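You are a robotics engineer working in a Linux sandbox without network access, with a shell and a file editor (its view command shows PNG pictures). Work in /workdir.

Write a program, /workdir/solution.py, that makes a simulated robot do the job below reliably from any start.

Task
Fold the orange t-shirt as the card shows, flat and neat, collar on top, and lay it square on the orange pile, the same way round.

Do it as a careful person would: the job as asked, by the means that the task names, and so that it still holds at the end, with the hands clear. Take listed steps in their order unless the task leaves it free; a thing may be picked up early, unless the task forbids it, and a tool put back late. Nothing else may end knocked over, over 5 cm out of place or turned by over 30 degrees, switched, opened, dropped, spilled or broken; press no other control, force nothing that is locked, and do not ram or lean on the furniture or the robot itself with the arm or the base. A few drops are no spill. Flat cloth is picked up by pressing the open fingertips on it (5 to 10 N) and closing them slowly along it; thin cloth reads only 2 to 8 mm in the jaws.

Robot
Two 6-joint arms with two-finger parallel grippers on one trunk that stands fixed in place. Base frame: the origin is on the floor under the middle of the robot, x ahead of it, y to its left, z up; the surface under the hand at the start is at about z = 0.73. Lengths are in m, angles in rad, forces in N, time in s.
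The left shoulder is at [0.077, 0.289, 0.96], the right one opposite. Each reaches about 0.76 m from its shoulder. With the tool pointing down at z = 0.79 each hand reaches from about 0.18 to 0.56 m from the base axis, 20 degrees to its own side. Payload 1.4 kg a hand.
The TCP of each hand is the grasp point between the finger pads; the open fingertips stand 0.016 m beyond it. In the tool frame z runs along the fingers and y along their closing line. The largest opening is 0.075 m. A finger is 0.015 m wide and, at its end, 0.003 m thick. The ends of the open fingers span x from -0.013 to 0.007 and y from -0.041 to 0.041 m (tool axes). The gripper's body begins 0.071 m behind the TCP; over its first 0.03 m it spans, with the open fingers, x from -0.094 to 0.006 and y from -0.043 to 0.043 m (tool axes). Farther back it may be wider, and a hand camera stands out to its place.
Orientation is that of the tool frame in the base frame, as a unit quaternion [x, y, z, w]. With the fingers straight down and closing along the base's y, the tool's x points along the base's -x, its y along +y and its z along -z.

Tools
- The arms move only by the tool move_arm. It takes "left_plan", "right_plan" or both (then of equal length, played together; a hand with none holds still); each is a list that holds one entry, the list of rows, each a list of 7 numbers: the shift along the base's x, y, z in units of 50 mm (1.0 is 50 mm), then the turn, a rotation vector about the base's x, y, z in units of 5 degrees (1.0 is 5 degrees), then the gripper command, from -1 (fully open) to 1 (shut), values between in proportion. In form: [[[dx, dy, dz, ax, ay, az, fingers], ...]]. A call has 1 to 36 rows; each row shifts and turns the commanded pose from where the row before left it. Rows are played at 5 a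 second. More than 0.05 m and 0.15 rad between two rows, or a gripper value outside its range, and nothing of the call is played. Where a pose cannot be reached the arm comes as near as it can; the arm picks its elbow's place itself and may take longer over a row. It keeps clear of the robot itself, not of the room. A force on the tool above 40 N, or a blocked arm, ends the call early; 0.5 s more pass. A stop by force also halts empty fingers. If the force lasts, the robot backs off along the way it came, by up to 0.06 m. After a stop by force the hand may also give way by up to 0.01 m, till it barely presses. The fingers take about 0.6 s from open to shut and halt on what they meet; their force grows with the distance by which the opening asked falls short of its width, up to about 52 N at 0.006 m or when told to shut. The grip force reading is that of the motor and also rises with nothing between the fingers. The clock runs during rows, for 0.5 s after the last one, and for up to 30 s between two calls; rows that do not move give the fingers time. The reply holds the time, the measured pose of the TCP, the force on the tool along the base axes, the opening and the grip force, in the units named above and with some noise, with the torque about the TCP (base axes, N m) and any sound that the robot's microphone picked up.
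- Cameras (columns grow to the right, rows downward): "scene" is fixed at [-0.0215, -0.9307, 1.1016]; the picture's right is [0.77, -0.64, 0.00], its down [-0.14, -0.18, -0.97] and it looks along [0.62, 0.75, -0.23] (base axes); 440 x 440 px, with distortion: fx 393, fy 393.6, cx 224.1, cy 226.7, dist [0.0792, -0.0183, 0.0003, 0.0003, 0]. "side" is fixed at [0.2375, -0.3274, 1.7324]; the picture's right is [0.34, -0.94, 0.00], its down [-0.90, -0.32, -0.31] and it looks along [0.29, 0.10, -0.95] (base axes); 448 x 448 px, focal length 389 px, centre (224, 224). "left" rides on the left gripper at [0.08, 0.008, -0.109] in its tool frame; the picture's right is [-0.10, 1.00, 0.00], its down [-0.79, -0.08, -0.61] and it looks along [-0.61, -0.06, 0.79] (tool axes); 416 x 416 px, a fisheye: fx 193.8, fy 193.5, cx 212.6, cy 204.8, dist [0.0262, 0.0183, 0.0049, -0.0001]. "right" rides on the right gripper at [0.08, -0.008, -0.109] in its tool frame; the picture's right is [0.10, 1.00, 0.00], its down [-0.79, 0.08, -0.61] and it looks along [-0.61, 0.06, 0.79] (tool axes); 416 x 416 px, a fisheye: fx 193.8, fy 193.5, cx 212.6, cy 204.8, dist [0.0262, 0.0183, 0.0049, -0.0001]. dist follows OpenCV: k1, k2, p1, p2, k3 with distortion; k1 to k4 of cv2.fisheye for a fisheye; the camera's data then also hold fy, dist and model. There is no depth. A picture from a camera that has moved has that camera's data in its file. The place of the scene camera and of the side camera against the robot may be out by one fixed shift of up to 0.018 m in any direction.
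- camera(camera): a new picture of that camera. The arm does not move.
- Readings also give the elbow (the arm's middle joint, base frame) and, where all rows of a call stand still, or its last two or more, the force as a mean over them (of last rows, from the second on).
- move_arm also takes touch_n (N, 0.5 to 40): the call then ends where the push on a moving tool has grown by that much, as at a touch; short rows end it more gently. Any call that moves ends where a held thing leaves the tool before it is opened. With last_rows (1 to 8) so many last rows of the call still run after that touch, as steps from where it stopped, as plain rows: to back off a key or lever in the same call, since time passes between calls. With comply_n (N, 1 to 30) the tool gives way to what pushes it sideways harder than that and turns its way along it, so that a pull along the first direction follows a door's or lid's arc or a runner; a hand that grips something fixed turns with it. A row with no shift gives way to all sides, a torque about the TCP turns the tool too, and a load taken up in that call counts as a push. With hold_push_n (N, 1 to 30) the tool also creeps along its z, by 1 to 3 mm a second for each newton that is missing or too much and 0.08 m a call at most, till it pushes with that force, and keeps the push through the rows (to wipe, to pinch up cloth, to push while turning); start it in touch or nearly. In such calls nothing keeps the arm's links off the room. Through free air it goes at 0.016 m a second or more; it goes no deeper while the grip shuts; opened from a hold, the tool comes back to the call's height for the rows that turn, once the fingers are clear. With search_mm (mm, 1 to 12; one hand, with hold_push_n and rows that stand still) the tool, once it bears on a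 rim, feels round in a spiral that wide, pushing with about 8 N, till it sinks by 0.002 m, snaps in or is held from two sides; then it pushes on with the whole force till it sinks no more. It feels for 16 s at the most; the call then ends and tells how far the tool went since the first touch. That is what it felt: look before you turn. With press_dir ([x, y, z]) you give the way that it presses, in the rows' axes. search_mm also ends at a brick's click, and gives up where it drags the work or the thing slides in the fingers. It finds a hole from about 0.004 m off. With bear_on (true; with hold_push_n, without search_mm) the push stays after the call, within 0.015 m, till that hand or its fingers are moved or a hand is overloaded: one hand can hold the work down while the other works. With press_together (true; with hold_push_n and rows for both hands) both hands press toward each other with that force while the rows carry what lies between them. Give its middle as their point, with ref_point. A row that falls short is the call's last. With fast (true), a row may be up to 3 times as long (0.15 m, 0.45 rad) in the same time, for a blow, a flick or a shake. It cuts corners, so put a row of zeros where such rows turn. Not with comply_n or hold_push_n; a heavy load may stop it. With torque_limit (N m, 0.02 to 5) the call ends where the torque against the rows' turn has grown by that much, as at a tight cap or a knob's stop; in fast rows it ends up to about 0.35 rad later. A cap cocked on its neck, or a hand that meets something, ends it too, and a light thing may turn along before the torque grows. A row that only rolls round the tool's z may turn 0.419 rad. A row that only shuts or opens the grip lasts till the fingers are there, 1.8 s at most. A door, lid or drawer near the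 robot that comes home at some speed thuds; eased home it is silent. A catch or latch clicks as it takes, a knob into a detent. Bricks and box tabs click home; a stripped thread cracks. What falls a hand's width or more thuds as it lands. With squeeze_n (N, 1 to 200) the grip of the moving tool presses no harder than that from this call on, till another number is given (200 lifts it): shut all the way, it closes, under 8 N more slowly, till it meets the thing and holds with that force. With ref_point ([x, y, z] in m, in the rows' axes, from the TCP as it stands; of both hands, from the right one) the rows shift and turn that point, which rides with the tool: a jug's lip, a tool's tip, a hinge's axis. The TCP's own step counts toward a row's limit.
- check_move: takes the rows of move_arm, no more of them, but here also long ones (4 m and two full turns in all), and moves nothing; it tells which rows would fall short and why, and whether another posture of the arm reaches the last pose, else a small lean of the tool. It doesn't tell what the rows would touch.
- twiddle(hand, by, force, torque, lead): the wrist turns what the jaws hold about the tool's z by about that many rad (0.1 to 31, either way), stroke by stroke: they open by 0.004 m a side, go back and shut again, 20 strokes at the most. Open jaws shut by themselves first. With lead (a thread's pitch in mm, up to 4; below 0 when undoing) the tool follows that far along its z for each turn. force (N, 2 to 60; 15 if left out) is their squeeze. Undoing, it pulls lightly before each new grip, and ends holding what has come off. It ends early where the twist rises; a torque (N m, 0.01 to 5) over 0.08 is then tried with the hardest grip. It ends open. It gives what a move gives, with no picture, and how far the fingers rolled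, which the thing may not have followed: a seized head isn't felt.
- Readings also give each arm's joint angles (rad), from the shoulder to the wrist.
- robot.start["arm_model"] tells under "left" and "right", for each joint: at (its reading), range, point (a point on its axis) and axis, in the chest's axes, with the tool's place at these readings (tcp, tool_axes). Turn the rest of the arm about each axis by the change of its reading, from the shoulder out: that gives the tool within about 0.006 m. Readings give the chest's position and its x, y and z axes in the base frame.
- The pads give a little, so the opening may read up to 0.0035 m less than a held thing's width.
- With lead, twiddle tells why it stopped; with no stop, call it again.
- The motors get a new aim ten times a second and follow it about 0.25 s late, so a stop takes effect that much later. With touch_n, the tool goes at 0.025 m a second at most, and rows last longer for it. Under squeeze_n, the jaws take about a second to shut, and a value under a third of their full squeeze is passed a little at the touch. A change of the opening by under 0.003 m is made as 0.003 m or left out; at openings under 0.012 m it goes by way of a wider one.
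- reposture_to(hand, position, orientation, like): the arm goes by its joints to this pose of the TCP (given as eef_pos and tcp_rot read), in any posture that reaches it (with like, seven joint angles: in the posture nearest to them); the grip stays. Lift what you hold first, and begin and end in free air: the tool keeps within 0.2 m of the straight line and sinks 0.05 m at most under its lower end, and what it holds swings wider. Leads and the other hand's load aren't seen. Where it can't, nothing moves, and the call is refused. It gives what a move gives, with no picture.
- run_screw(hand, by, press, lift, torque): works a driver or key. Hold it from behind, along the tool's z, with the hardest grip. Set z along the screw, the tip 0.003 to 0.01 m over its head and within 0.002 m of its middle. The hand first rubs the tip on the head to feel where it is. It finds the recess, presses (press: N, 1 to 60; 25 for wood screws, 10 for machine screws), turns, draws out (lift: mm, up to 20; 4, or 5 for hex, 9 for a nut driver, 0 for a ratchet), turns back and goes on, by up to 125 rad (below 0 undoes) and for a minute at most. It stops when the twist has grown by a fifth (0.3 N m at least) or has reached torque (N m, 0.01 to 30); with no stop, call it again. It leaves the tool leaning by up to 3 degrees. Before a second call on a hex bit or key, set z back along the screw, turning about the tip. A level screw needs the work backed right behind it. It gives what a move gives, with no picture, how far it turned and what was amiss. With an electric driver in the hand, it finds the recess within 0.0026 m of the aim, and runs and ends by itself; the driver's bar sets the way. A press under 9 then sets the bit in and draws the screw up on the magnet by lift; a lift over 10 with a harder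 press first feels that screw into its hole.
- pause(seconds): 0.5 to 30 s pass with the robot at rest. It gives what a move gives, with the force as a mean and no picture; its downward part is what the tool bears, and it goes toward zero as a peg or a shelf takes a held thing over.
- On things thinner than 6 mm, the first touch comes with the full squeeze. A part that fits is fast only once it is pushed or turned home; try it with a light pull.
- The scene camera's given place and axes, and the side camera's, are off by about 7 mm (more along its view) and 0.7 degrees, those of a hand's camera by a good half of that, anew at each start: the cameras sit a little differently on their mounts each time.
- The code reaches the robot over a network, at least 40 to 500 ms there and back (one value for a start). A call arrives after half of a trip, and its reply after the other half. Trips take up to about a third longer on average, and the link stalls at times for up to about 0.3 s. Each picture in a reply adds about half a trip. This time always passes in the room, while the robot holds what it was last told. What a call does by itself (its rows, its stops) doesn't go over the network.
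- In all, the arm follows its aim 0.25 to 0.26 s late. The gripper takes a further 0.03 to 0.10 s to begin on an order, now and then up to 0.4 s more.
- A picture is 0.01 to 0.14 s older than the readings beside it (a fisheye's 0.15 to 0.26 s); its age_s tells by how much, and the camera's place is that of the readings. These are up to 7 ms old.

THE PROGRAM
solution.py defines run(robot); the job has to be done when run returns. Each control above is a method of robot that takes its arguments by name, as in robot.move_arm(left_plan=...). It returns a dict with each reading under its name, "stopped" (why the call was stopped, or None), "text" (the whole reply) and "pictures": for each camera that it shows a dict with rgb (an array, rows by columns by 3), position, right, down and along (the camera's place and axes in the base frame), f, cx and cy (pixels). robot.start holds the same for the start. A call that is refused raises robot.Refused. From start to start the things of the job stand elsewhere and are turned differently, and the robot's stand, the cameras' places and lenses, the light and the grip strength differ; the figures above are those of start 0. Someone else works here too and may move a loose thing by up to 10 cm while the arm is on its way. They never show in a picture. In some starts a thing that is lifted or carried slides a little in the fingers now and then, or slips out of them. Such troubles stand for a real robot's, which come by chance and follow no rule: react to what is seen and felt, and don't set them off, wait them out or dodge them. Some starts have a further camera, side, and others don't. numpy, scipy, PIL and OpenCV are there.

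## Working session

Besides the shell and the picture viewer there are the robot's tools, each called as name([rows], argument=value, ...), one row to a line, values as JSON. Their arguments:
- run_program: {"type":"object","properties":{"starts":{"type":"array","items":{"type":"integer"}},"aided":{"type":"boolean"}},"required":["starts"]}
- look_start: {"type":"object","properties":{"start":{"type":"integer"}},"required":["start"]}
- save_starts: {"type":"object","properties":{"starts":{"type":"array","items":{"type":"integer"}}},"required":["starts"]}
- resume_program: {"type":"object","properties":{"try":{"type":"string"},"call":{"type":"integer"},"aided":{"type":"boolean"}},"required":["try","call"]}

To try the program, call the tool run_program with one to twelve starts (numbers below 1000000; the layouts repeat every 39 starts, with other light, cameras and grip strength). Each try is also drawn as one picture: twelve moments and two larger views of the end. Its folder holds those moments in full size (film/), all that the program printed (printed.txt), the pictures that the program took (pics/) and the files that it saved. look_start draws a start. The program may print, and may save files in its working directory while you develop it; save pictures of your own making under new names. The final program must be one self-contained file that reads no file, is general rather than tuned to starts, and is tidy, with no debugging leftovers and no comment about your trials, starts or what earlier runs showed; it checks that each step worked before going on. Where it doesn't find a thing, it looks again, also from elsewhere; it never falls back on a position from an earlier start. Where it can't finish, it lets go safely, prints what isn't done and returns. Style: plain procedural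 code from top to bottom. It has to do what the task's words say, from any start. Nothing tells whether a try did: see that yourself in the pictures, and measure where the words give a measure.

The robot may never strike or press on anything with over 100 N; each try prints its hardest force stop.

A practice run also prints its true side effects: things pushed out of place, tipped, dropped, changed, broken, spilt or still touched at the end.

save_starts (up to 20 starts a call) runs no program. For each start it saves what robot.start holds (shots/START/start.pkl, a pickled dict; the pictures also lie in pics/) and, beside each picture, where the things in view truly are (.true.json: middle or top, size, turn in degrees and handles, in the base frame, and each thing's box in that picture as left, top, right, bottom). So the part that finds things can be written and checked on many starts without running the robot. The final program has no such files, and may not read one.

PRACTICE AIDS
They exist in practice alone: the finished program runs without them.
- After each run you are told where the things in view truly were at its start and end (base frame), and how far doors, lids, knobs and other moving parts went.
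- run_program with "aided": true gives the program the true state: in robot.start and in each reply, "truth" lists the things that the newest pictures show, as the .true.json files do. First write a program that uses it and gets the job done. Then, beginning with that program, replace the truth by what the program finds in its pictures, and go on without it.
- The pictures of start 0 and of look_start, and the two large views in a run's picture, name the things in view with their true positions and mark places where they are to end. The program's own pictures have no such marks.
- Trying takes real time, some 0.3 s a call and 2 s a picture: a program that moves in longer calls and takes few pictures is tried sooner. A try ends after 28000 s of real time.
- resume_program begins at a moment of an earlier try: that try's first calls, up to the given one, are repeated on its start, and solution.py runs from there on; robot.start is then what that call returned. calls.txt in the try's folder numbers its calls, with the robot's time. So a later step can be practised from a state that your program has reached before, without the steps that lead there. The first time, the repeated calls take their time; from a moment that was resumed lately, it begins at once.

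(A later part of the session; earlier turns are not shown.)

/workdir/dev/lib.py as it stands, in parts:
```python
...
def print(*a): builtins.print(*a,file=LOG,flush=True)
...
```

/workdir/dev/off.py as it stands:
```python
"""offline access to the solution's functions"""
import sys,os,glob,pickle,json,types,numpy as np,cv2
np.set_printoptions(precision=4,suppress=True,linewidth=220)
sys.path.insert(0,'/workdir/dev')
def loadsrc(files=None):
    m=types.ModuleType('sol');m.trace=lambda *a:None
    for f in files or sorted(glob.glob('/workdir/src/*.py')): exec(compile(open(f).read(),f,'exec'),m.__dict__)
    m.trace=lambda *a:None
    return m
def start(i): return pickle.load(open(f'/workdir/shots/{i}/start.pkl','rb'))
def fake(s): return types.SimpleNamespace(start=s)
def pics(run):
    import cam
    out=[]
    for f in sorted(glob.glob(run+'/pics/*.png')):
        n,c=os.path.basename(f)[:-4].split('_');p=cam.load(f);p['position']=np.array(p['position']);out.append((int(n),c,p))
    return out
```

View /tmp/a.png

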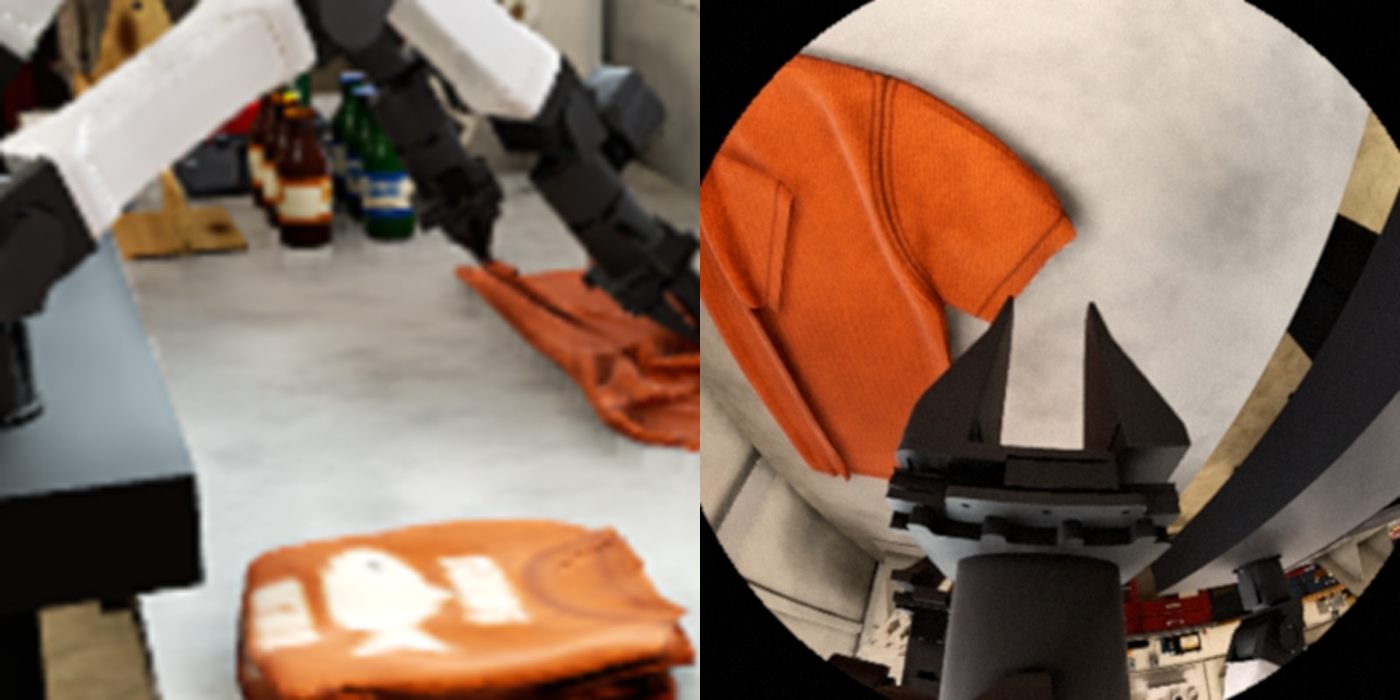

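```bash
cd /workdir; for n in 301 302 296 304; do echo == $n; awk '/^STEP/{s=$2} /^STOP/{print "in",s}' runs/028_start$n/log.txt; grep -B3 -A3 "^STOP" runs/028_start$n/log.txt | cut -c1-260; done; echo; grep -A40 "PINCH turn_over" runs/028_start283/log.txt | grep -v truth | cut -c1-200
```

```text
== 301
in turn_over_onto_pile
  t=245.0 w=1534 l [0.3118 0.0057 0.7461] err[-4  6 -4] F[0 1 3] w0.0720 g0 r [ 0.3411 -0.1425  0.7475] err[-1 -1 -2] F[0 0 2] w0.0745 g0 
  t=246.1 w=1547 l [0.3154 0.0018 0.748 ] err[-1  2 -2] F[-3  3  2] w0.0720 g0 
  t=247.7 w=1568 l [0.3157 0.0004 0.7394] err[0 0 2] F[-3  8 15] w0.0720 g0 r [ 0.3378 -0.144   0.7358] err[-4 -3 -1] F[ 0 -4 12] w0.0745 g0 
STOP 248.8 stopped in row 1 (left hand): the force on the tool passed its limit at 40 N (the readings are from after the stop); the commanded pose is now the measured one
  t=255.8 w=1719 l [ 0.3232 -0.0096  0.7422] err[  7 -10   5] F[0 3 8] w0.0083 g15 r [ 0.3436 -0.1381  0.7357] err[ 1  3 -1] F[ 0 -2 10] w0.0080 g15 
  t=257.5 w=1756 l [ 0.3215 -0.01    0.7585] err[-2  0 -2] F[ 1  0 -3] w0.0080 g13 r [ 0.3423 -0.1393  0.7512] err[-1 -1 -2] F[ 0 -1 -2] w0.0075 g12 
PINCH turn_over_onto_pile ['0.0080', '0.0075']
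== 302
in turn_over_onto_pile
AGREE turn_over_onto_pile 0.985
  t=195.0 w=1385 l [0.3107 0.004  0.7453] err[-4  2 -5] F[2 0 3] w0.0720 g0 r [ 0.3381 -0.1394  0.7474] err[-3  0 -3] F[-1  1  2] w0.0720 g0 
  t=196.1 w=1400 l [0.3129 0.0045 0.7467] err[-1  2 -3] F[ 1 -1 -2] w0.0720 g0 r [ 0.3383 -0.1398  0.7479] err[-3 -1 -2] F[-2  0  0] w0.0720 g0 
STOP 197.4 stopped in row 4 (left hand): the force on the tool passed its limit at 40 N (the readings are from after the stop); the commanded pose is now the measured one
  t=198.2 w=1431 l [0.313  0.0041 0.737 ] err[-1  2  0] F[-3  5 15] w0.0720 g0 r [ 0.3406 -0.1394  0.7377] err[-1  0  1] F[-2 -1  9] w0.0719 g0 
  t=207.6 w=1605 l [ 0.3229 -0.0031  0.7387] err[ 9 -6  2] F[-1  2  8] w0.0070 g10 r [ 0.3538 -0.1341  0.7397] err[12  5  3] F[-1  0  6] w0.0077 g22 
  t=209.2 w=1632 l [ 0.3242 -0.0019  0.7544] err[ 1  1 -2] F[-1  0 -3] w0.0065 g8 r [ 0.3524 -0.1348  0.7588] err[-1 -1  1] F[ 0 -1 -3] w0.0074 g21 
== 296
in turn_over_onto_pile
AGREE turn_over_onto_pile 0.992
  t=263.5 w=1396 l [ 0.3047 -0.0003  0.7491] err[-1  1 -1] F[0 2 2] w0.0745 g0 r [ 0.3357 -0.1425  0.7497] err[-2 -1  0] F[-1  0  2] w0.0720 g0 
  t=265.7 w=1427 l [0.3035 0.0005 0.734 ] err[-2  2 -3] F[0 2 9] w0.0716 g0 r [ 0.3353 -0.1424  0.7379] err[-2  0  1] F[-2 -2 14] w0.0718 g0 
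STOP 273.4 stopped in row 4 (left hand): the held thing left the tool; the commanded pose is now the measured one
  t=274.7 w=1582 l [ 0.3109 -0.005   0.7367] err[ 5 -3  0] F[ 0 -1  7] w0.0061 g37 r [ 0.349  -0.1361  0.7401] err[11  6  3] F[-2  1  8] w0.0084 g24 
  t=276.4 w=1612 l [ 0.31   -0.0043  0.753 ] err[-1  1 -2] F[ 0  0 -3] w0.0059 g37 r [ 0.3482 -0.1378  0.7562] err[-1 -2 -2] F[ 0  0 -2] w0.0082 g22 
PINCH turn_over_onto_pile ['0.0059', '0.0082']
== 304
in turn_over_onto_pile
  t=191.3 w=1368 l [0.3074 0.0037 0.7457] err[-4  7 -4] F[-1  0  3] w0.0744 g0 r [ 0.3476 -0.1416  0.7468] err[-3  0 -3] F[0 0 2] w0.0720 g0 
  t=192.3 w=1380 l [ 0.3117 -0.0026  0.7487] err[ 0  0 -1] F[-2  3  3] w0.0744 g0 r [ 0.3471 -0.1418  0.7464] err[-3  0 -4] F[ 3  1 -1] w0.0720 g0 
  t=193.9 w=1404 l [ 0.3118 -0.0035  0.7362] err[ 0  0 -1] F[ 0  2 10] w0.0706 g0 r [ 0.3475 -0.1424  0.7375] err[-3  0  1] F[-2 -2 13] w0.0720 g1 
STOP 197.1 stopped in row 4 (left hand): the held thing left the tool; the commanded pose is now the measured one
  t=198.2 w=1501 l [ 0.3215 -0.0101  0.7396] err[10 -7  3] F[-1  2  6] w0.0076 g23 r [ 0.3593 -0.1354  0.7407] err[9 6 4] F[-1  2  9] w0.0084 g23 
  t=199.9 w=1535 l [ 0.3207 -0.011   0.7552] err[-1 -1 -2] F[ 0 -1 -3] w0.0074 g21 r [ 0.3597 -0.1391  0.7561] err[ 0 -4 -3] F[-1 -1 -2] w0.0080 g22 
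PINCH turn_over_onto_pile ['0.0074', '0.0080']

PINCH turn_over_onto_pile ['0.0082', '0.0070']
  t=324.8 w=1901 l [ 0.2143 -0.4144  0.9804] err[  4   6 -15] F[-3  8 -2] w0.0080 g22 r [ 0.2478 -0.5466  0.9868] err[-2  7 -5] F[-2  5 -3] w0.0070 g25 
  t=327.6 w=1939 l [ 0.2156 -0.4265  0.99  ] err[ 3  1 -4] F[-4 10 -1] w0.0080 g22 r [ 0.2489 -0.5561  0.9866] err[-3  5 -3] F[-3  7 -2] w0.0070 g26 
  t=328.9 w=1959 l [ 0.215  -0.427   0.9912] err[ 3  1 -3] F[-2  8 -1] w0.0080 g21 r [ 0.2503 -0.5581  0.9861] err[-2  3 -4] F[-3  7 -3] w0.0070 g25 
HOLD turn_over_onto_pile ['0.0080', '0.0070']
   pile carry0 [0.379, -0.448, 0.761] -72.0
  t=334.8 w=2058 l [ 0.4106 -0.374   0.8089] err[-10  -8  15] F[-5  8  4] w0.0080 g22 r [ 0.4505 -0.5011  0.7966] err[-6 -1  3] F[-7  5  2] w0.0070 g26 
MID mid0 0.0070 -0.0030
   pile mid0 [0.38, -0.448, 0.761] -72.0
   pile laid [0.38, -0.448, 0.761] -72.0
  t=343.0 w=2192 l [ 0.4943 -0.3378  0.8603] err[ 0  2 -4] F[ 6 -7 -3] w0.0502 g0 r [ 0.5325 -0.4786  0.8573] err[ 1 -1 -5] F[ 3 -3 -2] w0.0502 g0 
  t=347.4 w=2204 l [0.3632 0.1974 0.9737] err[ 3 -3  4] F[3 0 2] w0.0502 g0 
   pile end0 [0.389, -0.445, 0.761] -69.0
  t=358.7 w=2264 r [ 0.499  -0.3678  0.8365] err[ 3 -3 -4] F[-1 -1 -2] w0.0472 g0 
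   pile end1 [0.389, -0.445, 0.761] -69.0
  t=372.9 w=2360 r [ 0.3318 -0.5557  0.8305] err[ 2 -7  0] F[-1  0 -2] w0.0442 g0 
  t=385.2 w=2444 r [ 0.3957 -0.5319  0.8296] err[ 2 -3 -1] F[ 1  1 -2] w0.0442 g0 
  t=397.5 w=2511 r [ 0.4625 -0.5107  0.8278] err[ 1 -2 -3] F[ 0  0 -2] w0.0442 g0 
  t=400.7 w=2514 r [ 0.3962 -0.4494  0.9359] err[-1 -3 -1] F[ 4 -2  2] w0.0750 g0 
  t=403.6 w=2518 r [ 0.4994 -0.4213  0.9253] err[-2  2 -2] F[-9  2 -3] w0.0750 g0 
  t=406.9 w=2523 r [ 0.563  -0.5526  0.9328] err[ 0 -9 -6] F[-2  1  0] w0.0750 g0 
  t=410.0 w=2528 r [ 0.4347 -0.5465  0.9324] err[-2 -3  6] F[-7  6 -2] w0.0750 g0 
  t=413.1 w=2532 r [ 0.4486 -0.4798  0.9142] err[-8  5 -4] F[-8  3 -3] w0.0750 g0 
   pile end2 [0.389, -0.445, 0.761] -69.0
   PILES end [([0.389, -0.445, 0.761], -69.0), ([0.387, -0.438, 0.74], -72.0)]
  t=418.1 w=2539 r [ 0.4363 -0.4487  0.9799] err[-4  1 -5] F[ 4 -2  1] w0.0750 g0 
  t=423.4 w=2545 r [ 0.3761 -0.5114  0.9806] err[-5 -2 -4] F[ 5 -4  3] w0.0750 g0 
OVERHANG 0.0255
```

```bash
cd /workdir; python3 - <<'E'
import glob,re,collections,numpy as np
emp=[];held=collections.defaultdict(list)
for f in glob.glob('runs/02[3-8]_start*/log.txt'):
    L=open(f).read().split('\n');st=None
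    for l in L:
        if l.startswith('STEP'): st=l.split()[1]
        if st=='turn_sideways' and l.startswith('  t='):
            for w,g in re.findall(r'w(-?0\.\d+) g(\d+)',l):
                if float(w)<0.01: emp.append((float(w),int(g)))
        m=re.match(r"(PINCH|HOLD) (\w+) \['(.*)', '(.*)'\]",l)
        if m: held[m.group(1),m.group(2)]+=[float(m.group(3)),float(m.group(4))]
e=np.array(emp);print('empty',len(e),np.percentile(e[:,0],[0,50,90,99,100]),np.percentile(e[:,1],[0,50,100]))
for k,v in held.items(): print(k,len(v),np.sort(v)[:8],np.median(v))
E
```

```text
empty 614 [0. 0. 0. 0. 0.] [34. 40. 47.]
('PINCH', 'turn_face_down') 120 [0.0026 0.0026 0.0027 0.0027 0.0027 0.0027 0.0027 0.0027] 0.003
('HOLD', 'turn_face_down') 120 [0.0025 0.0026 0.0026 0.0027 0.0027 0.0027 0.0027 0.0027] 0.003
('PINCH', 'fold_second_side') 120 [0.0017 0.0017 0.0018 0.0018 0.0018 0.0018 0.0019 0.0019] 0.0024
('HOLD', 'fold_second_side') 120 [0.0016 0.0017 0.0017 0.0018 0.0018 0.0018 0.0018 0.0019] 0.0024
('PINCH', 'fold_hem_up') 120 [0.0014 0.002  0.002  0.002  0.0021 0.0021 0.0021 0.0022] 0.0027
('HOLD', 'fold_hem_up') 120 [0.0012 0.002  0.002  0.002  0.002  0.002  0.0021 0.0021] 0.0026
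('PINCH', 'turn_over_onto_pile') 106 [0.0041 0.0043 0.0044 0.0044 0.0047 0.0047 0.0055 0.0059] 0.0075
('HOLD', 'turn_over_onto_pile') 148 [0.0041 0.0041 0.0041 0.0043 0.0043 0.0044 0.0044 0.0044] 0.0072
```

```bash
cd /workdir; cat dev/topv.py | head -30; python3 dev/topv.py 028 end2 4 0.783 296 335 294 333 283 301 302 341 342 293 304
```

```text
"""topv.py RUN set view z starts...: one view rectified on a plane, in the true pile's frame"""
import sys;sys.path.insert(0,'/workdir/dev')
from stereo import *
run,name,k,z=sys.argv[1:5];ims=[]
for n in sys.argv[5:]:
    d=f'/workdir/runs/{run}_start{n}';m,n=load(d);fr=pickle.load(open(d+'/state.pkl','rb'))['pile']
    V=[m.make_view(c,p) for c,p in pickle.load(open(d+f'/set_{name}.pkl','rb'))];v=V[int(k)]
    res=0.0008;g=m.grid(-0.16,0.16,-0.14,0.14,res)[::-1,::-1];xy=m.placed(fr,g);P=np.concatenate([xy,np.full(xy.shape[:2]+(1,),float(z))],-1)
    im=m.sample(v,v.picture['rgb'],P)[:,:,::-1].copy();im=np.clip(im*(200/np.percentile(im[150:250,100:250,2],40)),0,255).astype(np.uint8)
    px=lambda u,w:(int((g[0,0,1]-w)/res),int((g[0,0,0]-u)/res))
    cv2.rectangle(im,px(.122,.1075),px(-.122,-.1075),(255,0,0),1);cv2.putText(im,str(n),(5,18),0,0.6,(255,0,0),2);ims.append(im)
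while len(ims)%6 and len(ims)>6: ims.append(ims[0]*0)
cv2.imwrite('/tmp/a.png',np.vstack([np.hstack(ims[i:i+6]) for i in range(0,len(ims),6)]))Traceback (most recent call last):
  File "/workdir/dev/topv.py", line 6, in <module>
    d=f'/workdir/runs/{run}_start{n}';m,n=load(d);fr=pickle.load(open(d+'/state.pkl','rb'))['pile']
                                          ~~~~^^^
  File "/workdir/dev/stereo.py", line 7, in load
    st=start(n%39)
  File "/workdir/dev/off.py", line 10, in start
    def start(i): return pickle.load(open(f'/workdir/shots/{i}/start.pkl','rb'))
                                     ~~~~^^^^^^^^^^^^^^^^^^^^^^^^^^^^^^^^^^^^^^
FileNotFoundError: [Errno 2] No such file or directory: '/workdir/shots/23/start.pkl'
```

View /tmp/a.png

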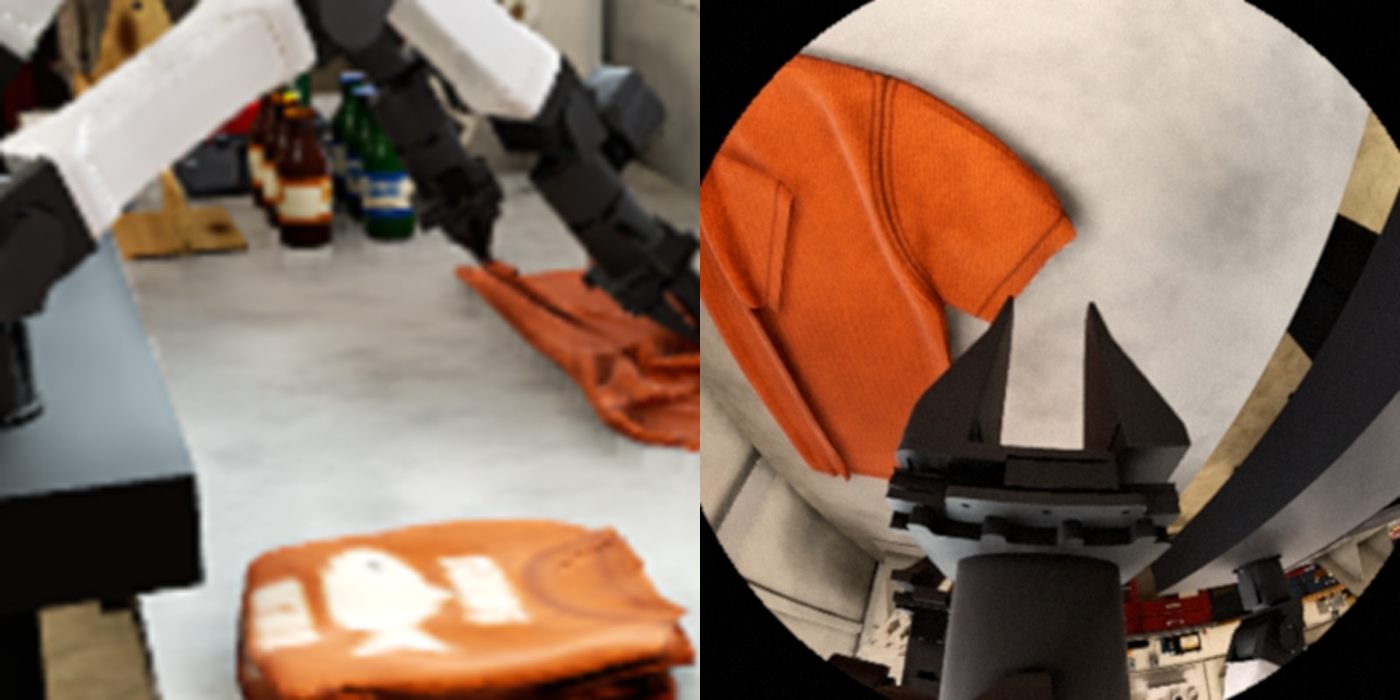

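```bash
cd /workdir; sed -n 1,16p dev/stereo.py; sed -i 's/st=start(n%39)/st=start(n%39 if n%39<20 else 0)/' dev/stereo.py; python3 dev/topv.py 028 end2 4 0.783 296 335 294 333 283 301 302 341 342 293 304
```

```text
"""height map of the packet from the last hand views of a run"""
import sys,re;sys.path.insert(0,'/workdir/dev')
from off import *
import truths
def load(d):
    n=int(d.split('start')[1]);m=loadsrc()
    st=start(n%39)
    m.begin(fake(st))
    if os.path.exists(d+'/state.pkl'):
        s=pickle.load(open(d+'/state.pkl','rb'));m.S.error=s['error'];m.S.mount=s['mount'];m.S.base=s['base'];m.S.middle=s['middle']
    else:
        l=[l for l in open(d+'/log.txt') if l.startswith('survey')][-1];A=[np.array(x.split(),float) for x in re.findall(r'\[([^\]]*)\]',l)]
        m.S.error={'left':A[-2],'right':A[-1]}
    return m,n
def heights(m,V,frame,res=0.002,zs=np.arange(0.726,0.85,0.002),r=(0.16,0.15),win=3.0):
    uv=m.grid(-r[0],r[0],-r[1],r[1],res)[::-1,::-1];xy=m.placed(frame,uv.reshape(-1,2)).reshape(uv.shape)
```

View /tmp/a.png

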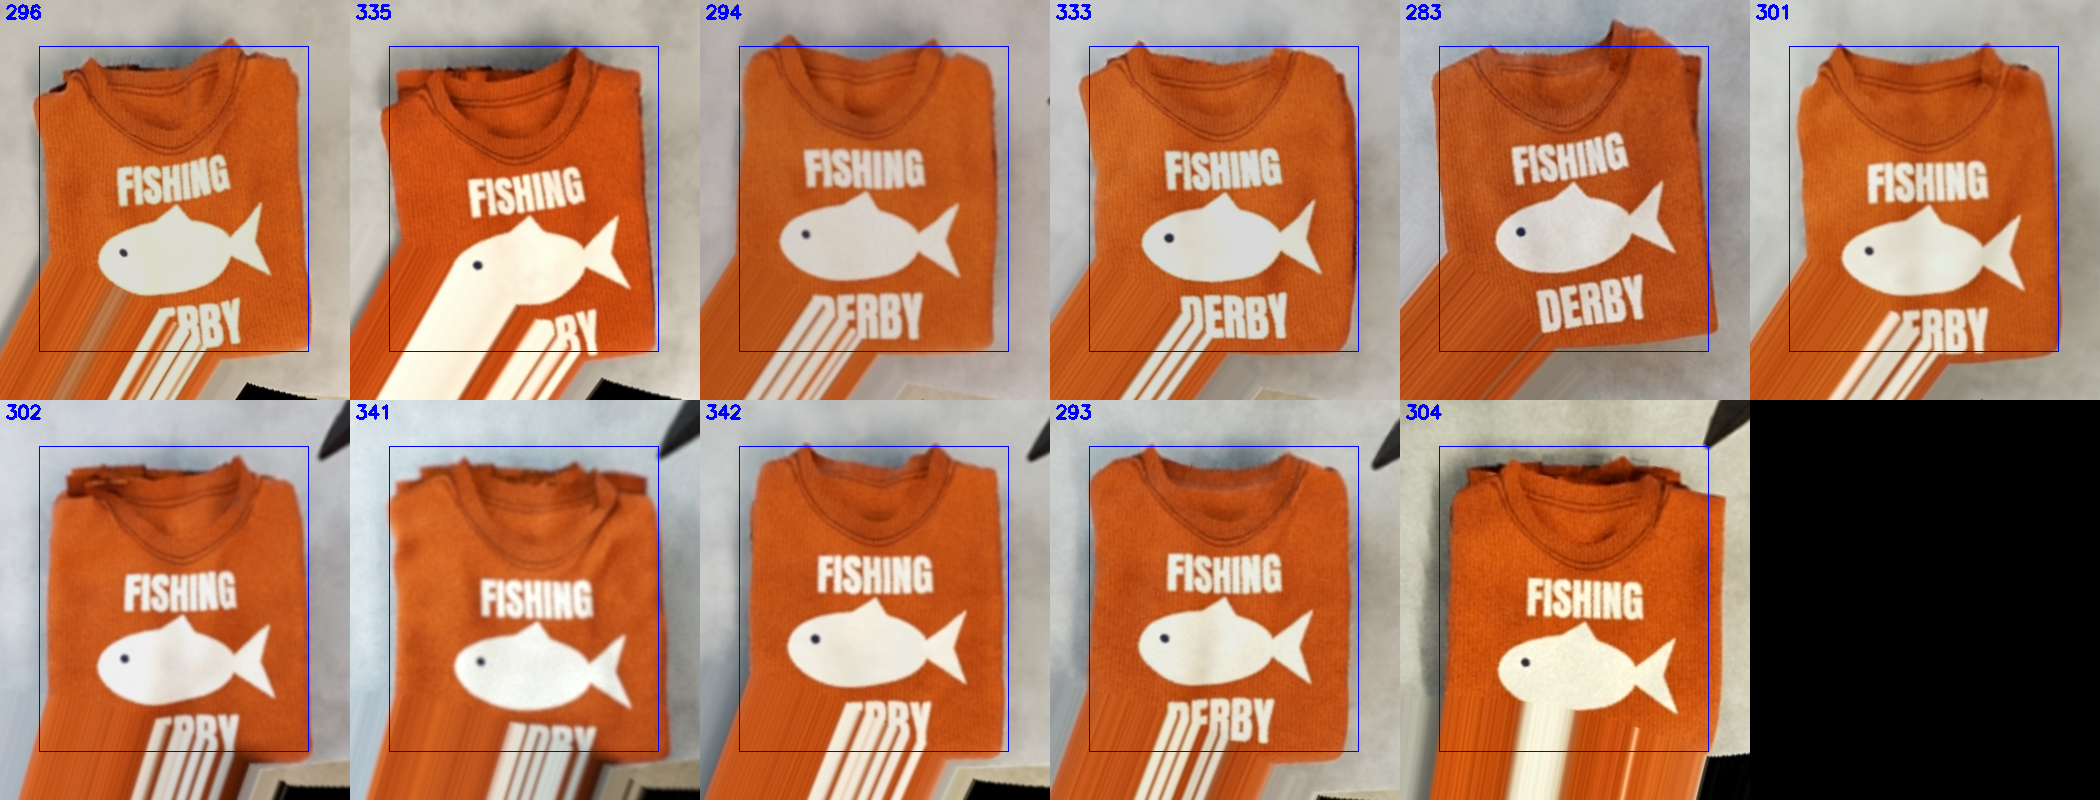

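```bash
cd /workdir; cat dev/pilecrop.py; python3 dev/pilecrop.py 028 end2; cp /tmp/a.png /tmp/b.png; python3 dev/topv.py 028 end2 0 0.783 302 341 304 342 293 296; cp /tmp/a.png /tmp/c.png; python3 dev/topv.py 028 end2 3 0.783 302 341 304 342 293 296; python3 -c "
import cv2,numpy as np
cv2.imwrite('/tmp/a.png',np.vstack([cv2.imread('/tmp/c.png'),cv2.imread('/tmp/a.png')]))"
```

```text
"""pilecrop.py RUN name [cols size]: scene pictures cropped round the pile"""
import sys,glob,json,re;sys.path.insert(0,'/workdir/dev')
import cv2,numpy as np,truths,order
cols=int(sys.argv[3]) if len(sys.argv)>3 else 4;size=int(sys.argv[4]) if len(sys.argv)>4 else 450
ims=[]
for d in order.runs(sys.argv[1]):
  n=int(d.split('start')[1])
  for name in sys.argv[2].split(','):
    f=sorted(glob.glob(d+'/v*_%s_scene.jpg'%name))
    if not f: continue
    c=json.load(open(d+'/pics/000_scene.json'));p=np.r_[truths.pile(n)[0]['centre'][:2],0.79]-c['position']
    x,y,z=[p@np.array(c[k]) for k in('right','down','along')];u,v=c['cx']+c['f']*x/z,c['cy']+c['f']*y/z;r=c['f']*0.2/z;s=size/(2*r)
    im=cv2.warpAffine(cv2.imread(f[-1]),np.array([[s,0,size/2-s*u],[0,s,size*0.36-s*v]]),(size,int(size*0.75)),flags=cv2.INTER_CUBIC)
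    cv2.putText(im,'%d %s'%(n,name),(5,18),0,0.55,(0,0,0),4);cv2.putText(im,'%d %s'%(n,name),(5,18),0,0.55,(0,255,255),1);ims.append(im)
while len(ims)%cols: ims.append(ims[0]*0)
cv2.imwrite('/tmp/a.png',np.vstack([np.hstack(ims[i:i+cols]) for i in range(0,len(ims),cols)]))
```

View /tmp/a.png

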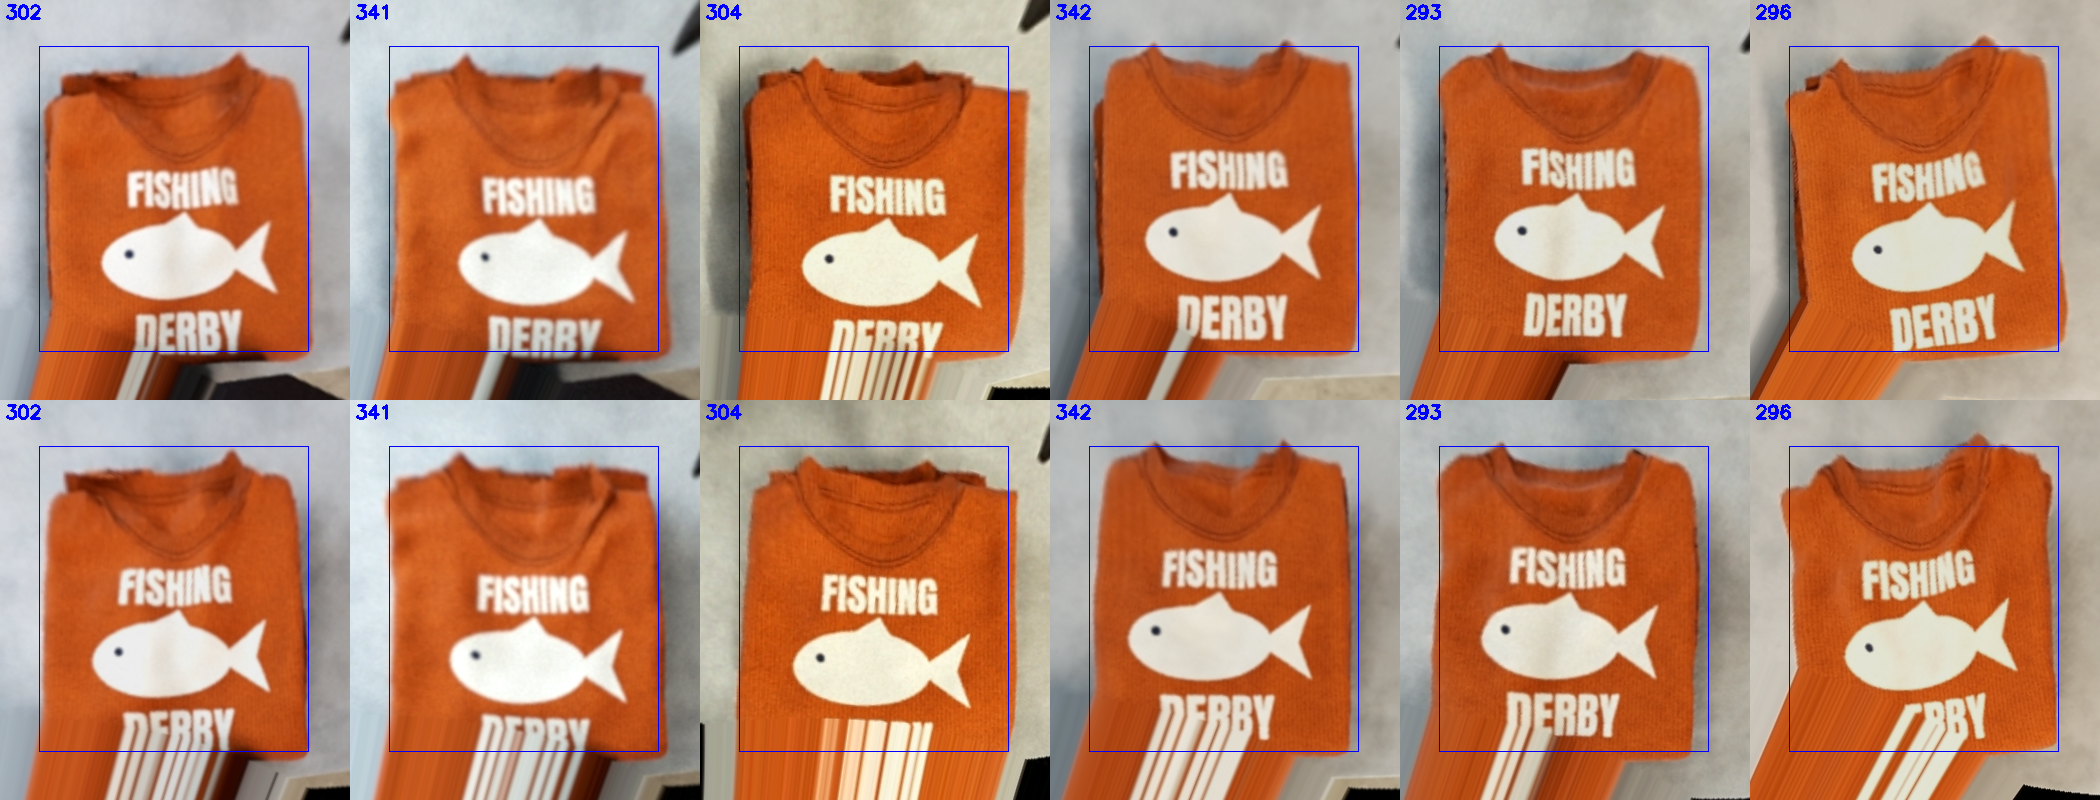

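View /tmp/b.png

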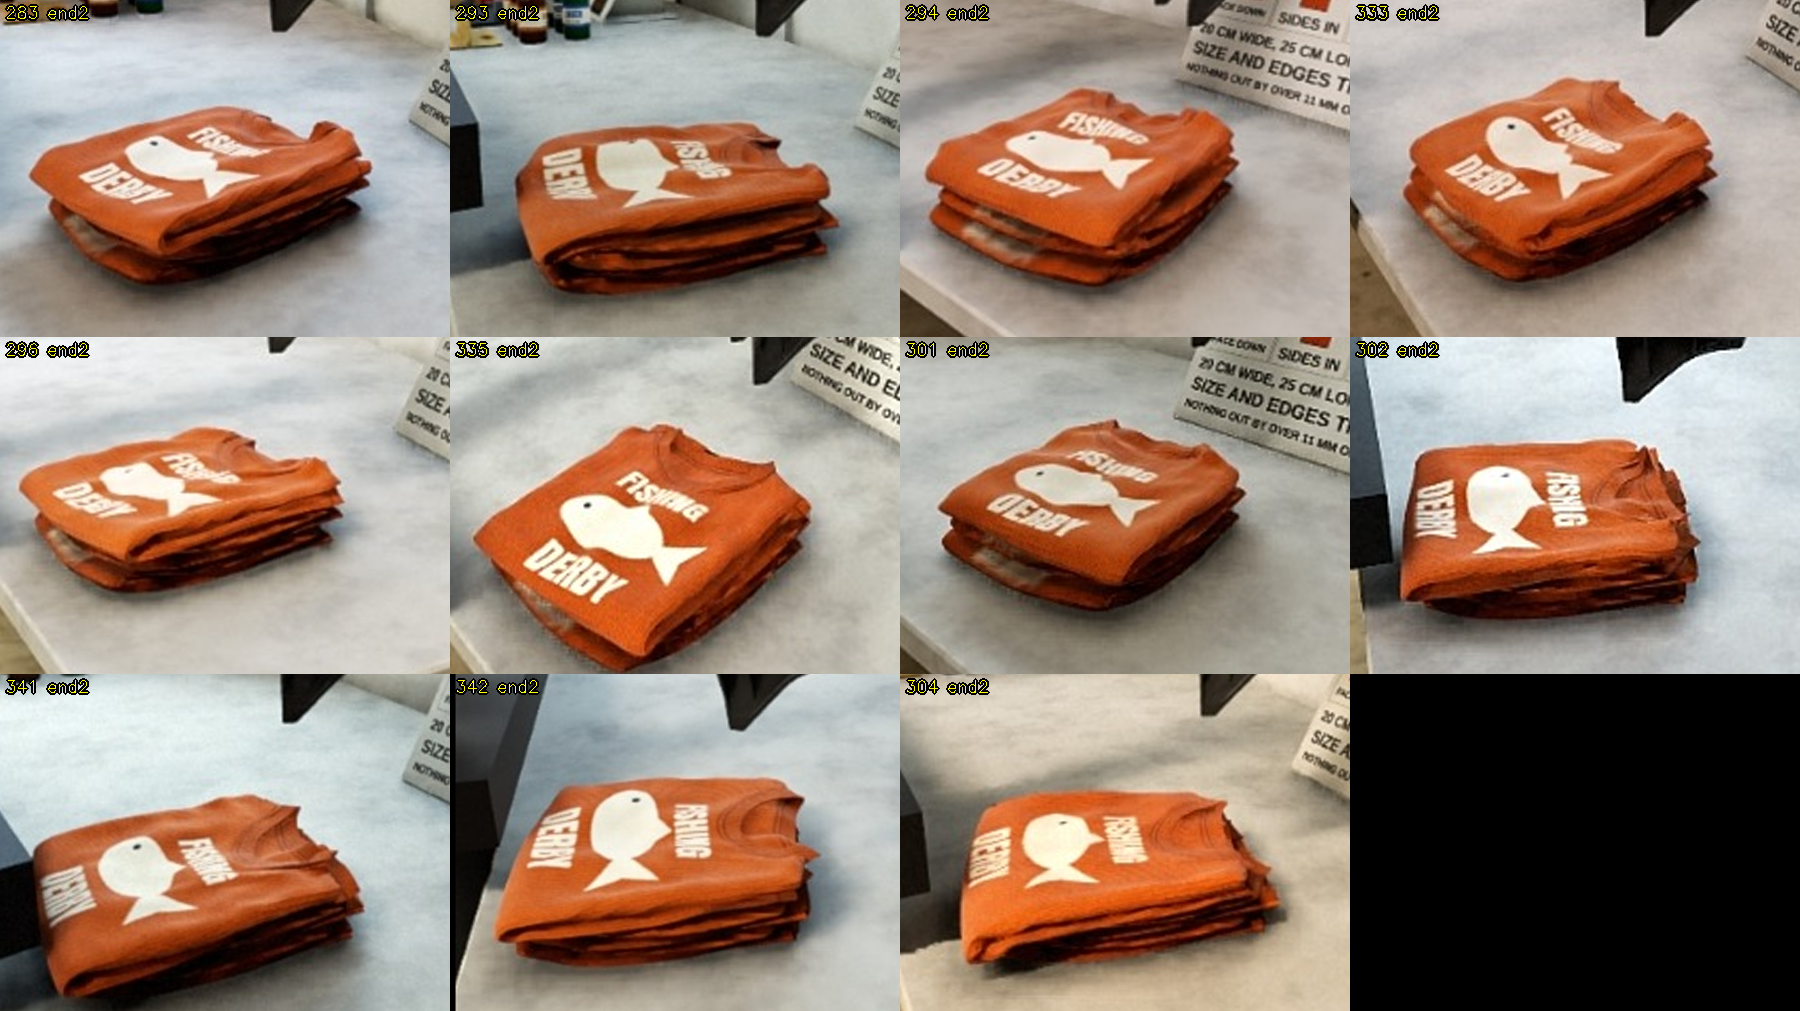

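```bash
cd /workdir; python3 dev/fin.py 028 mid0 mid1 mid2 laid end0 end1 end2 2>/dev/null | grep -E "^(302|341|304|333|342|293)" | grep -v " -$" | cut -c1-130; cat dev/plen2.py | head -30; python3 - <<'E'
import cv2,numpy as np,glob
ims=[]
for n in (302,341,304,342,293,335):
    f=sorted(glob.glob(f'runs/028_start{n}/v*_round.jpg'))[-1];im=cv2.resize(cv2.imread(f)[50:450,50:450],(340,340));cv2.putText(im,str(n),(5,330),0,0.7,(255,0,0),2)
    g=sorted(glob.glob(f'runs/028_start{n}/v*_packet.jpg'))[0];ims.append(np.vstack([cv2.resize(cv2.imread(g)[50:450,50:450],(340,340)),im]))
cv2.imwrite('/tmp/a.png',np.hstack(ims))
E
```

```text
293 mid0  fold u -102 -128 v  100  -95 | far u   57   65 v   93  -89 | neck   34  -1  37 | top 52 | hem u   54   59 z   9 | yaw  -
293 laid  fold u -102 -128 v  100  -95 | far u   57   65 v   93  -89 | neck   34  -1  37 | top 52 | hem u   54   59 z   9 | yaw  -
293 end0  fold u -103 -128 v  100  -94 | far u   95   97 v   96  -87 | neck  106   2   3 | top 46 | hem u   85   75 z  11 | yaw  -
293 end1  fold u -102 -128 v  100  -94 | far u   95   97 v   98  -88 | neck  105   2   2 | top 45 | hem u   85   75 z  11 | yaw  -
293 end2  fold u -100 -130 v  107  -93 | far u   93   97 v  103  -92 | neck  105   4   2 | top 35 | hem u   82   75 z  10 | yaw  -
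333 mid0  fold u -110 -131 v   83  -99 | far u   48   46 v   96 -111 | neck   26  -1  34 | top 55 | hem u   45   55 z   8 | yaw   
333 mid1  fold u -101 -125 v   96  -89 | far u   62   53 v   96 -110 | neck   38   1  34 | top 57 | hem u   59   61 z   9 | yaw   
333 laid  fold u -101 -125 v   96  -89 | far u   62   53 v   96 -110 | neck   39   1  34 | top 57 | hem u   59   61 z   9 | yaw   
333 end0  fold u -100 -120 v   96  -88 | far u   99   95 v  106  -94 | neck  107   6  10 | top 42 | hem u  117   88 z   7 | yaw   
333 end1  fold u -100 -120 v   97  -88 | far u   99   94 v  106  -94 | neck  107   6  10 | top 39 | hem u  117   88 z   7 | yaw   
333 end2  fold u  -94 -123 v  104  -88 | far u   98   94 v  107 -100 | neck  106   5   9 | top 31 | hem u  114   88 z   8 | yaw   
302 mid0  fold u -120 -109 v   76 -120 | far u   56   79 v   80  -74 | neck   34   0  34 | top 51 | hem u   53   48 z  15 | yaw  -
302 mid1  fold u -126 -128 v   89 -112 | far u   53   60 v   80  -91 | neck   30   0  34 | top 52 | hem u   50   47 z  14 | yaw  -
302 laid  fold u -126 -128 v   89 -112 | far u   53   60 v   80  -91 | neck   30   0  34 | top 52 | hem u   51   47 z  14 | yaw  -
302 end0  fold u -128 -129 v   89 -112 | far u   98   88 v   83  -91 | neck   50   0  31 | top 51 | hem u   90   83 z  14 | yaw  -
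302 end1  fold u -128 -129 v   89 -112 | far u   98   88 v   83  -91 | neck   92   2  21 | top 53 | hem u   91   82 z  13 | yaw  -
302 end2  fold u -129 -129 v   90 -111 | far u   96   90 v   85  -90 | neck   92   6  18 | top 29 | hem u   91   84 z  13 | yaw  -
341 mid0  fold u -108 -108 v   87 -129 | far u   51   50 v   96 -100 | neck   29  -9  34 | top 66 | hem u   49   32 z   7 | yaw  -
341 mid1  fold u -117 -130 v  103 -117 | far u   46   34 v   96 -101 | neck   20  -8  32 | top 66 | hem u   45    3 z   8 | yaw  -
341 laid  fold u -117 -130 v  103 -117 | far u   46   34 v   96 -100 | neck   20  -8  32 | top 65 | hem u   45    3 z   8 | yaw  -
341 end0  fold u -119 -129 v  104 -117 | far u   92   99 v   99  -96 | neck   88  -7  10 | top 41 | hem u   94   97 z  10 | yaw  -
341 end1  fold u -119 -129 v  104 -117 | far u   92   98 v   99  -97 | neck   89  -7   9 | top 43 | hem u   94   98 z  10 | yaw  -
341 end2  fold u -123 -130 v  103 -117 | far u   91   98 v  101 -101 | neck   89  -7   8 | top 26 | hem u   94   98 z   9 | yaw  -
342 mid0  fold u  -96 -125 v   91 -102 | far u   64   56 v   71 -100 | neck   35  -1  36 | top 56 | hem u   60   65 z  10 | yaw  -
342 laid  fold u  -96 -125 v   91 -102 | far u   64   56 v   71 -100 | neck   35  -1  36 | top 56 | hem u   60   65 z  10 | yaw  -
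342 end0  fold u  -96 -125 v   92 -101 | far u  112   93 v   74 -100 | neck  109 -10   9 | top 44 | hem u   96   85 z  10 | yaw  -
342 end1  fold u  -96 -125 v   92 -102 | far u  113   93 v   76 -100 | neck  109  -8   4 | top 43 | hem u   96   86 z  10 | yaw  -
342 end2  fold u  -93 -126 v  101 -101 | far u  108   95 v   86 -102 | neck  108  -4   2 | top 30 | hem u   95   87 z  10 | yaw  -
304 mid0  fold u -121 -121 v   93 -115 | far u   39   49 v   88 -111 | neck   33  -5  36 | top 64 | hem u   44   53 z  11 | yaw -1
304 mid1  fold u -118 -133 v  103 -108 | far u   39   37 v   85 -113 | neck   28  -5  35 | top 64 | hem u   40   45 z   6 | yaw -1
304 mid2  fold u -120 -136 v  106 -105 | far u   49   30 v   72 -113 | neck   24  -5  34 | top 63 | hem u   38   40 z   5 | yaw -1
304 laid  fold u -120 -136 v  106 -105 | far u   49   30 v   72 -113 | neck   24  -5  34 | top 63 | hem u   37   40 z   5 | yaw -1
304 end0  fold u -119 -139 v  107 -104 | far u  102   69 v   81 -118 | neck   86 -12  11 | top 29 | hem u   93   69 z   5 | yaw -1
304 end1  fold u -119 -139 v  107 -104 | far u  102   69 v   81 -118 | neck   86 -12  11 | top 29 | hem u   93   69 z   5 | yaw -1
304 end2  fold u -119 -139 v  108 -104 | far u  103   74 v   80 -113 | neck   86 -12   8 | top 28 | hem u   93   70 z   5 | yaw -1
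import sys;sys.path.insert(0,'/workdir/dev')
from replay import *
NECK=dict(zip(range(20,32),[96,88,99,89,109,114,109,110,113,125,126,116]));CEN=dict(zip(range(20,32),[-24,-17,-16,-23,-9,-13,-7,-6,-4,3,4,-5]));ims=[]
for n in range(20,32):
    d=f'/workdir/runs/027_start{n}';m,F,view,mis=setup(d)
    seq=''.join(f[:-4].split('_')[-1][0] for f in F);k=seq.rindex('lr')
    V=[view(f) for f in F[k-4:k-2]];fr,c=m.spot(V,m.PACKET,np.radians(np.arange(-24,57,4)),m.PACKET_RIM,m.near((0.415,0),0.15));rim=m.rim_of(V,m.PACKET_RIM);fr=m.refine(rim,m.PACKET,fr);rim=m.local_to(fr,rim);rim=rim[np.abs(m.outline_distance(m.PACKET,rim))<0.06]
    sh=[np.median(rim[(rim[:,0]<-0.08)&(np.abs(rim[:,1]-v)<0.008),0]) for v in(0.072,-0.072)];fold=m.edge(rim,(0.12,-0.08),(0.12,0.08))[:,0].mean()
    print(n,seq[16:].replace('lr','.'),'length %.0f'%(1e3*m.packet_length(rim)),'shoulders %.0f %.0f'%tuple(1e3*(fold-np.array(sh))),'neck',NECK[n],'centre',CEN[n],fr)
    g=m.grid(-0.16,0.16,-0.14,0.14,0.0009)[::-1,::-1];P=np.dstack([m.placed(fr,g),np.full(g.shape[:2],0.741)]);im=m.sample(V[1],V[1].picture['rgb'],P)[:,:,::-1].copy();cv2.putText(im,str(n),(5,15),0,0.55,(255,0,0),2);ims.append(im)
cv2.imwrite('/tmp/a.png',np.vstack([np.hstack(ims[i:i+6]) for i in range(0,len(ims),6)]))
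```

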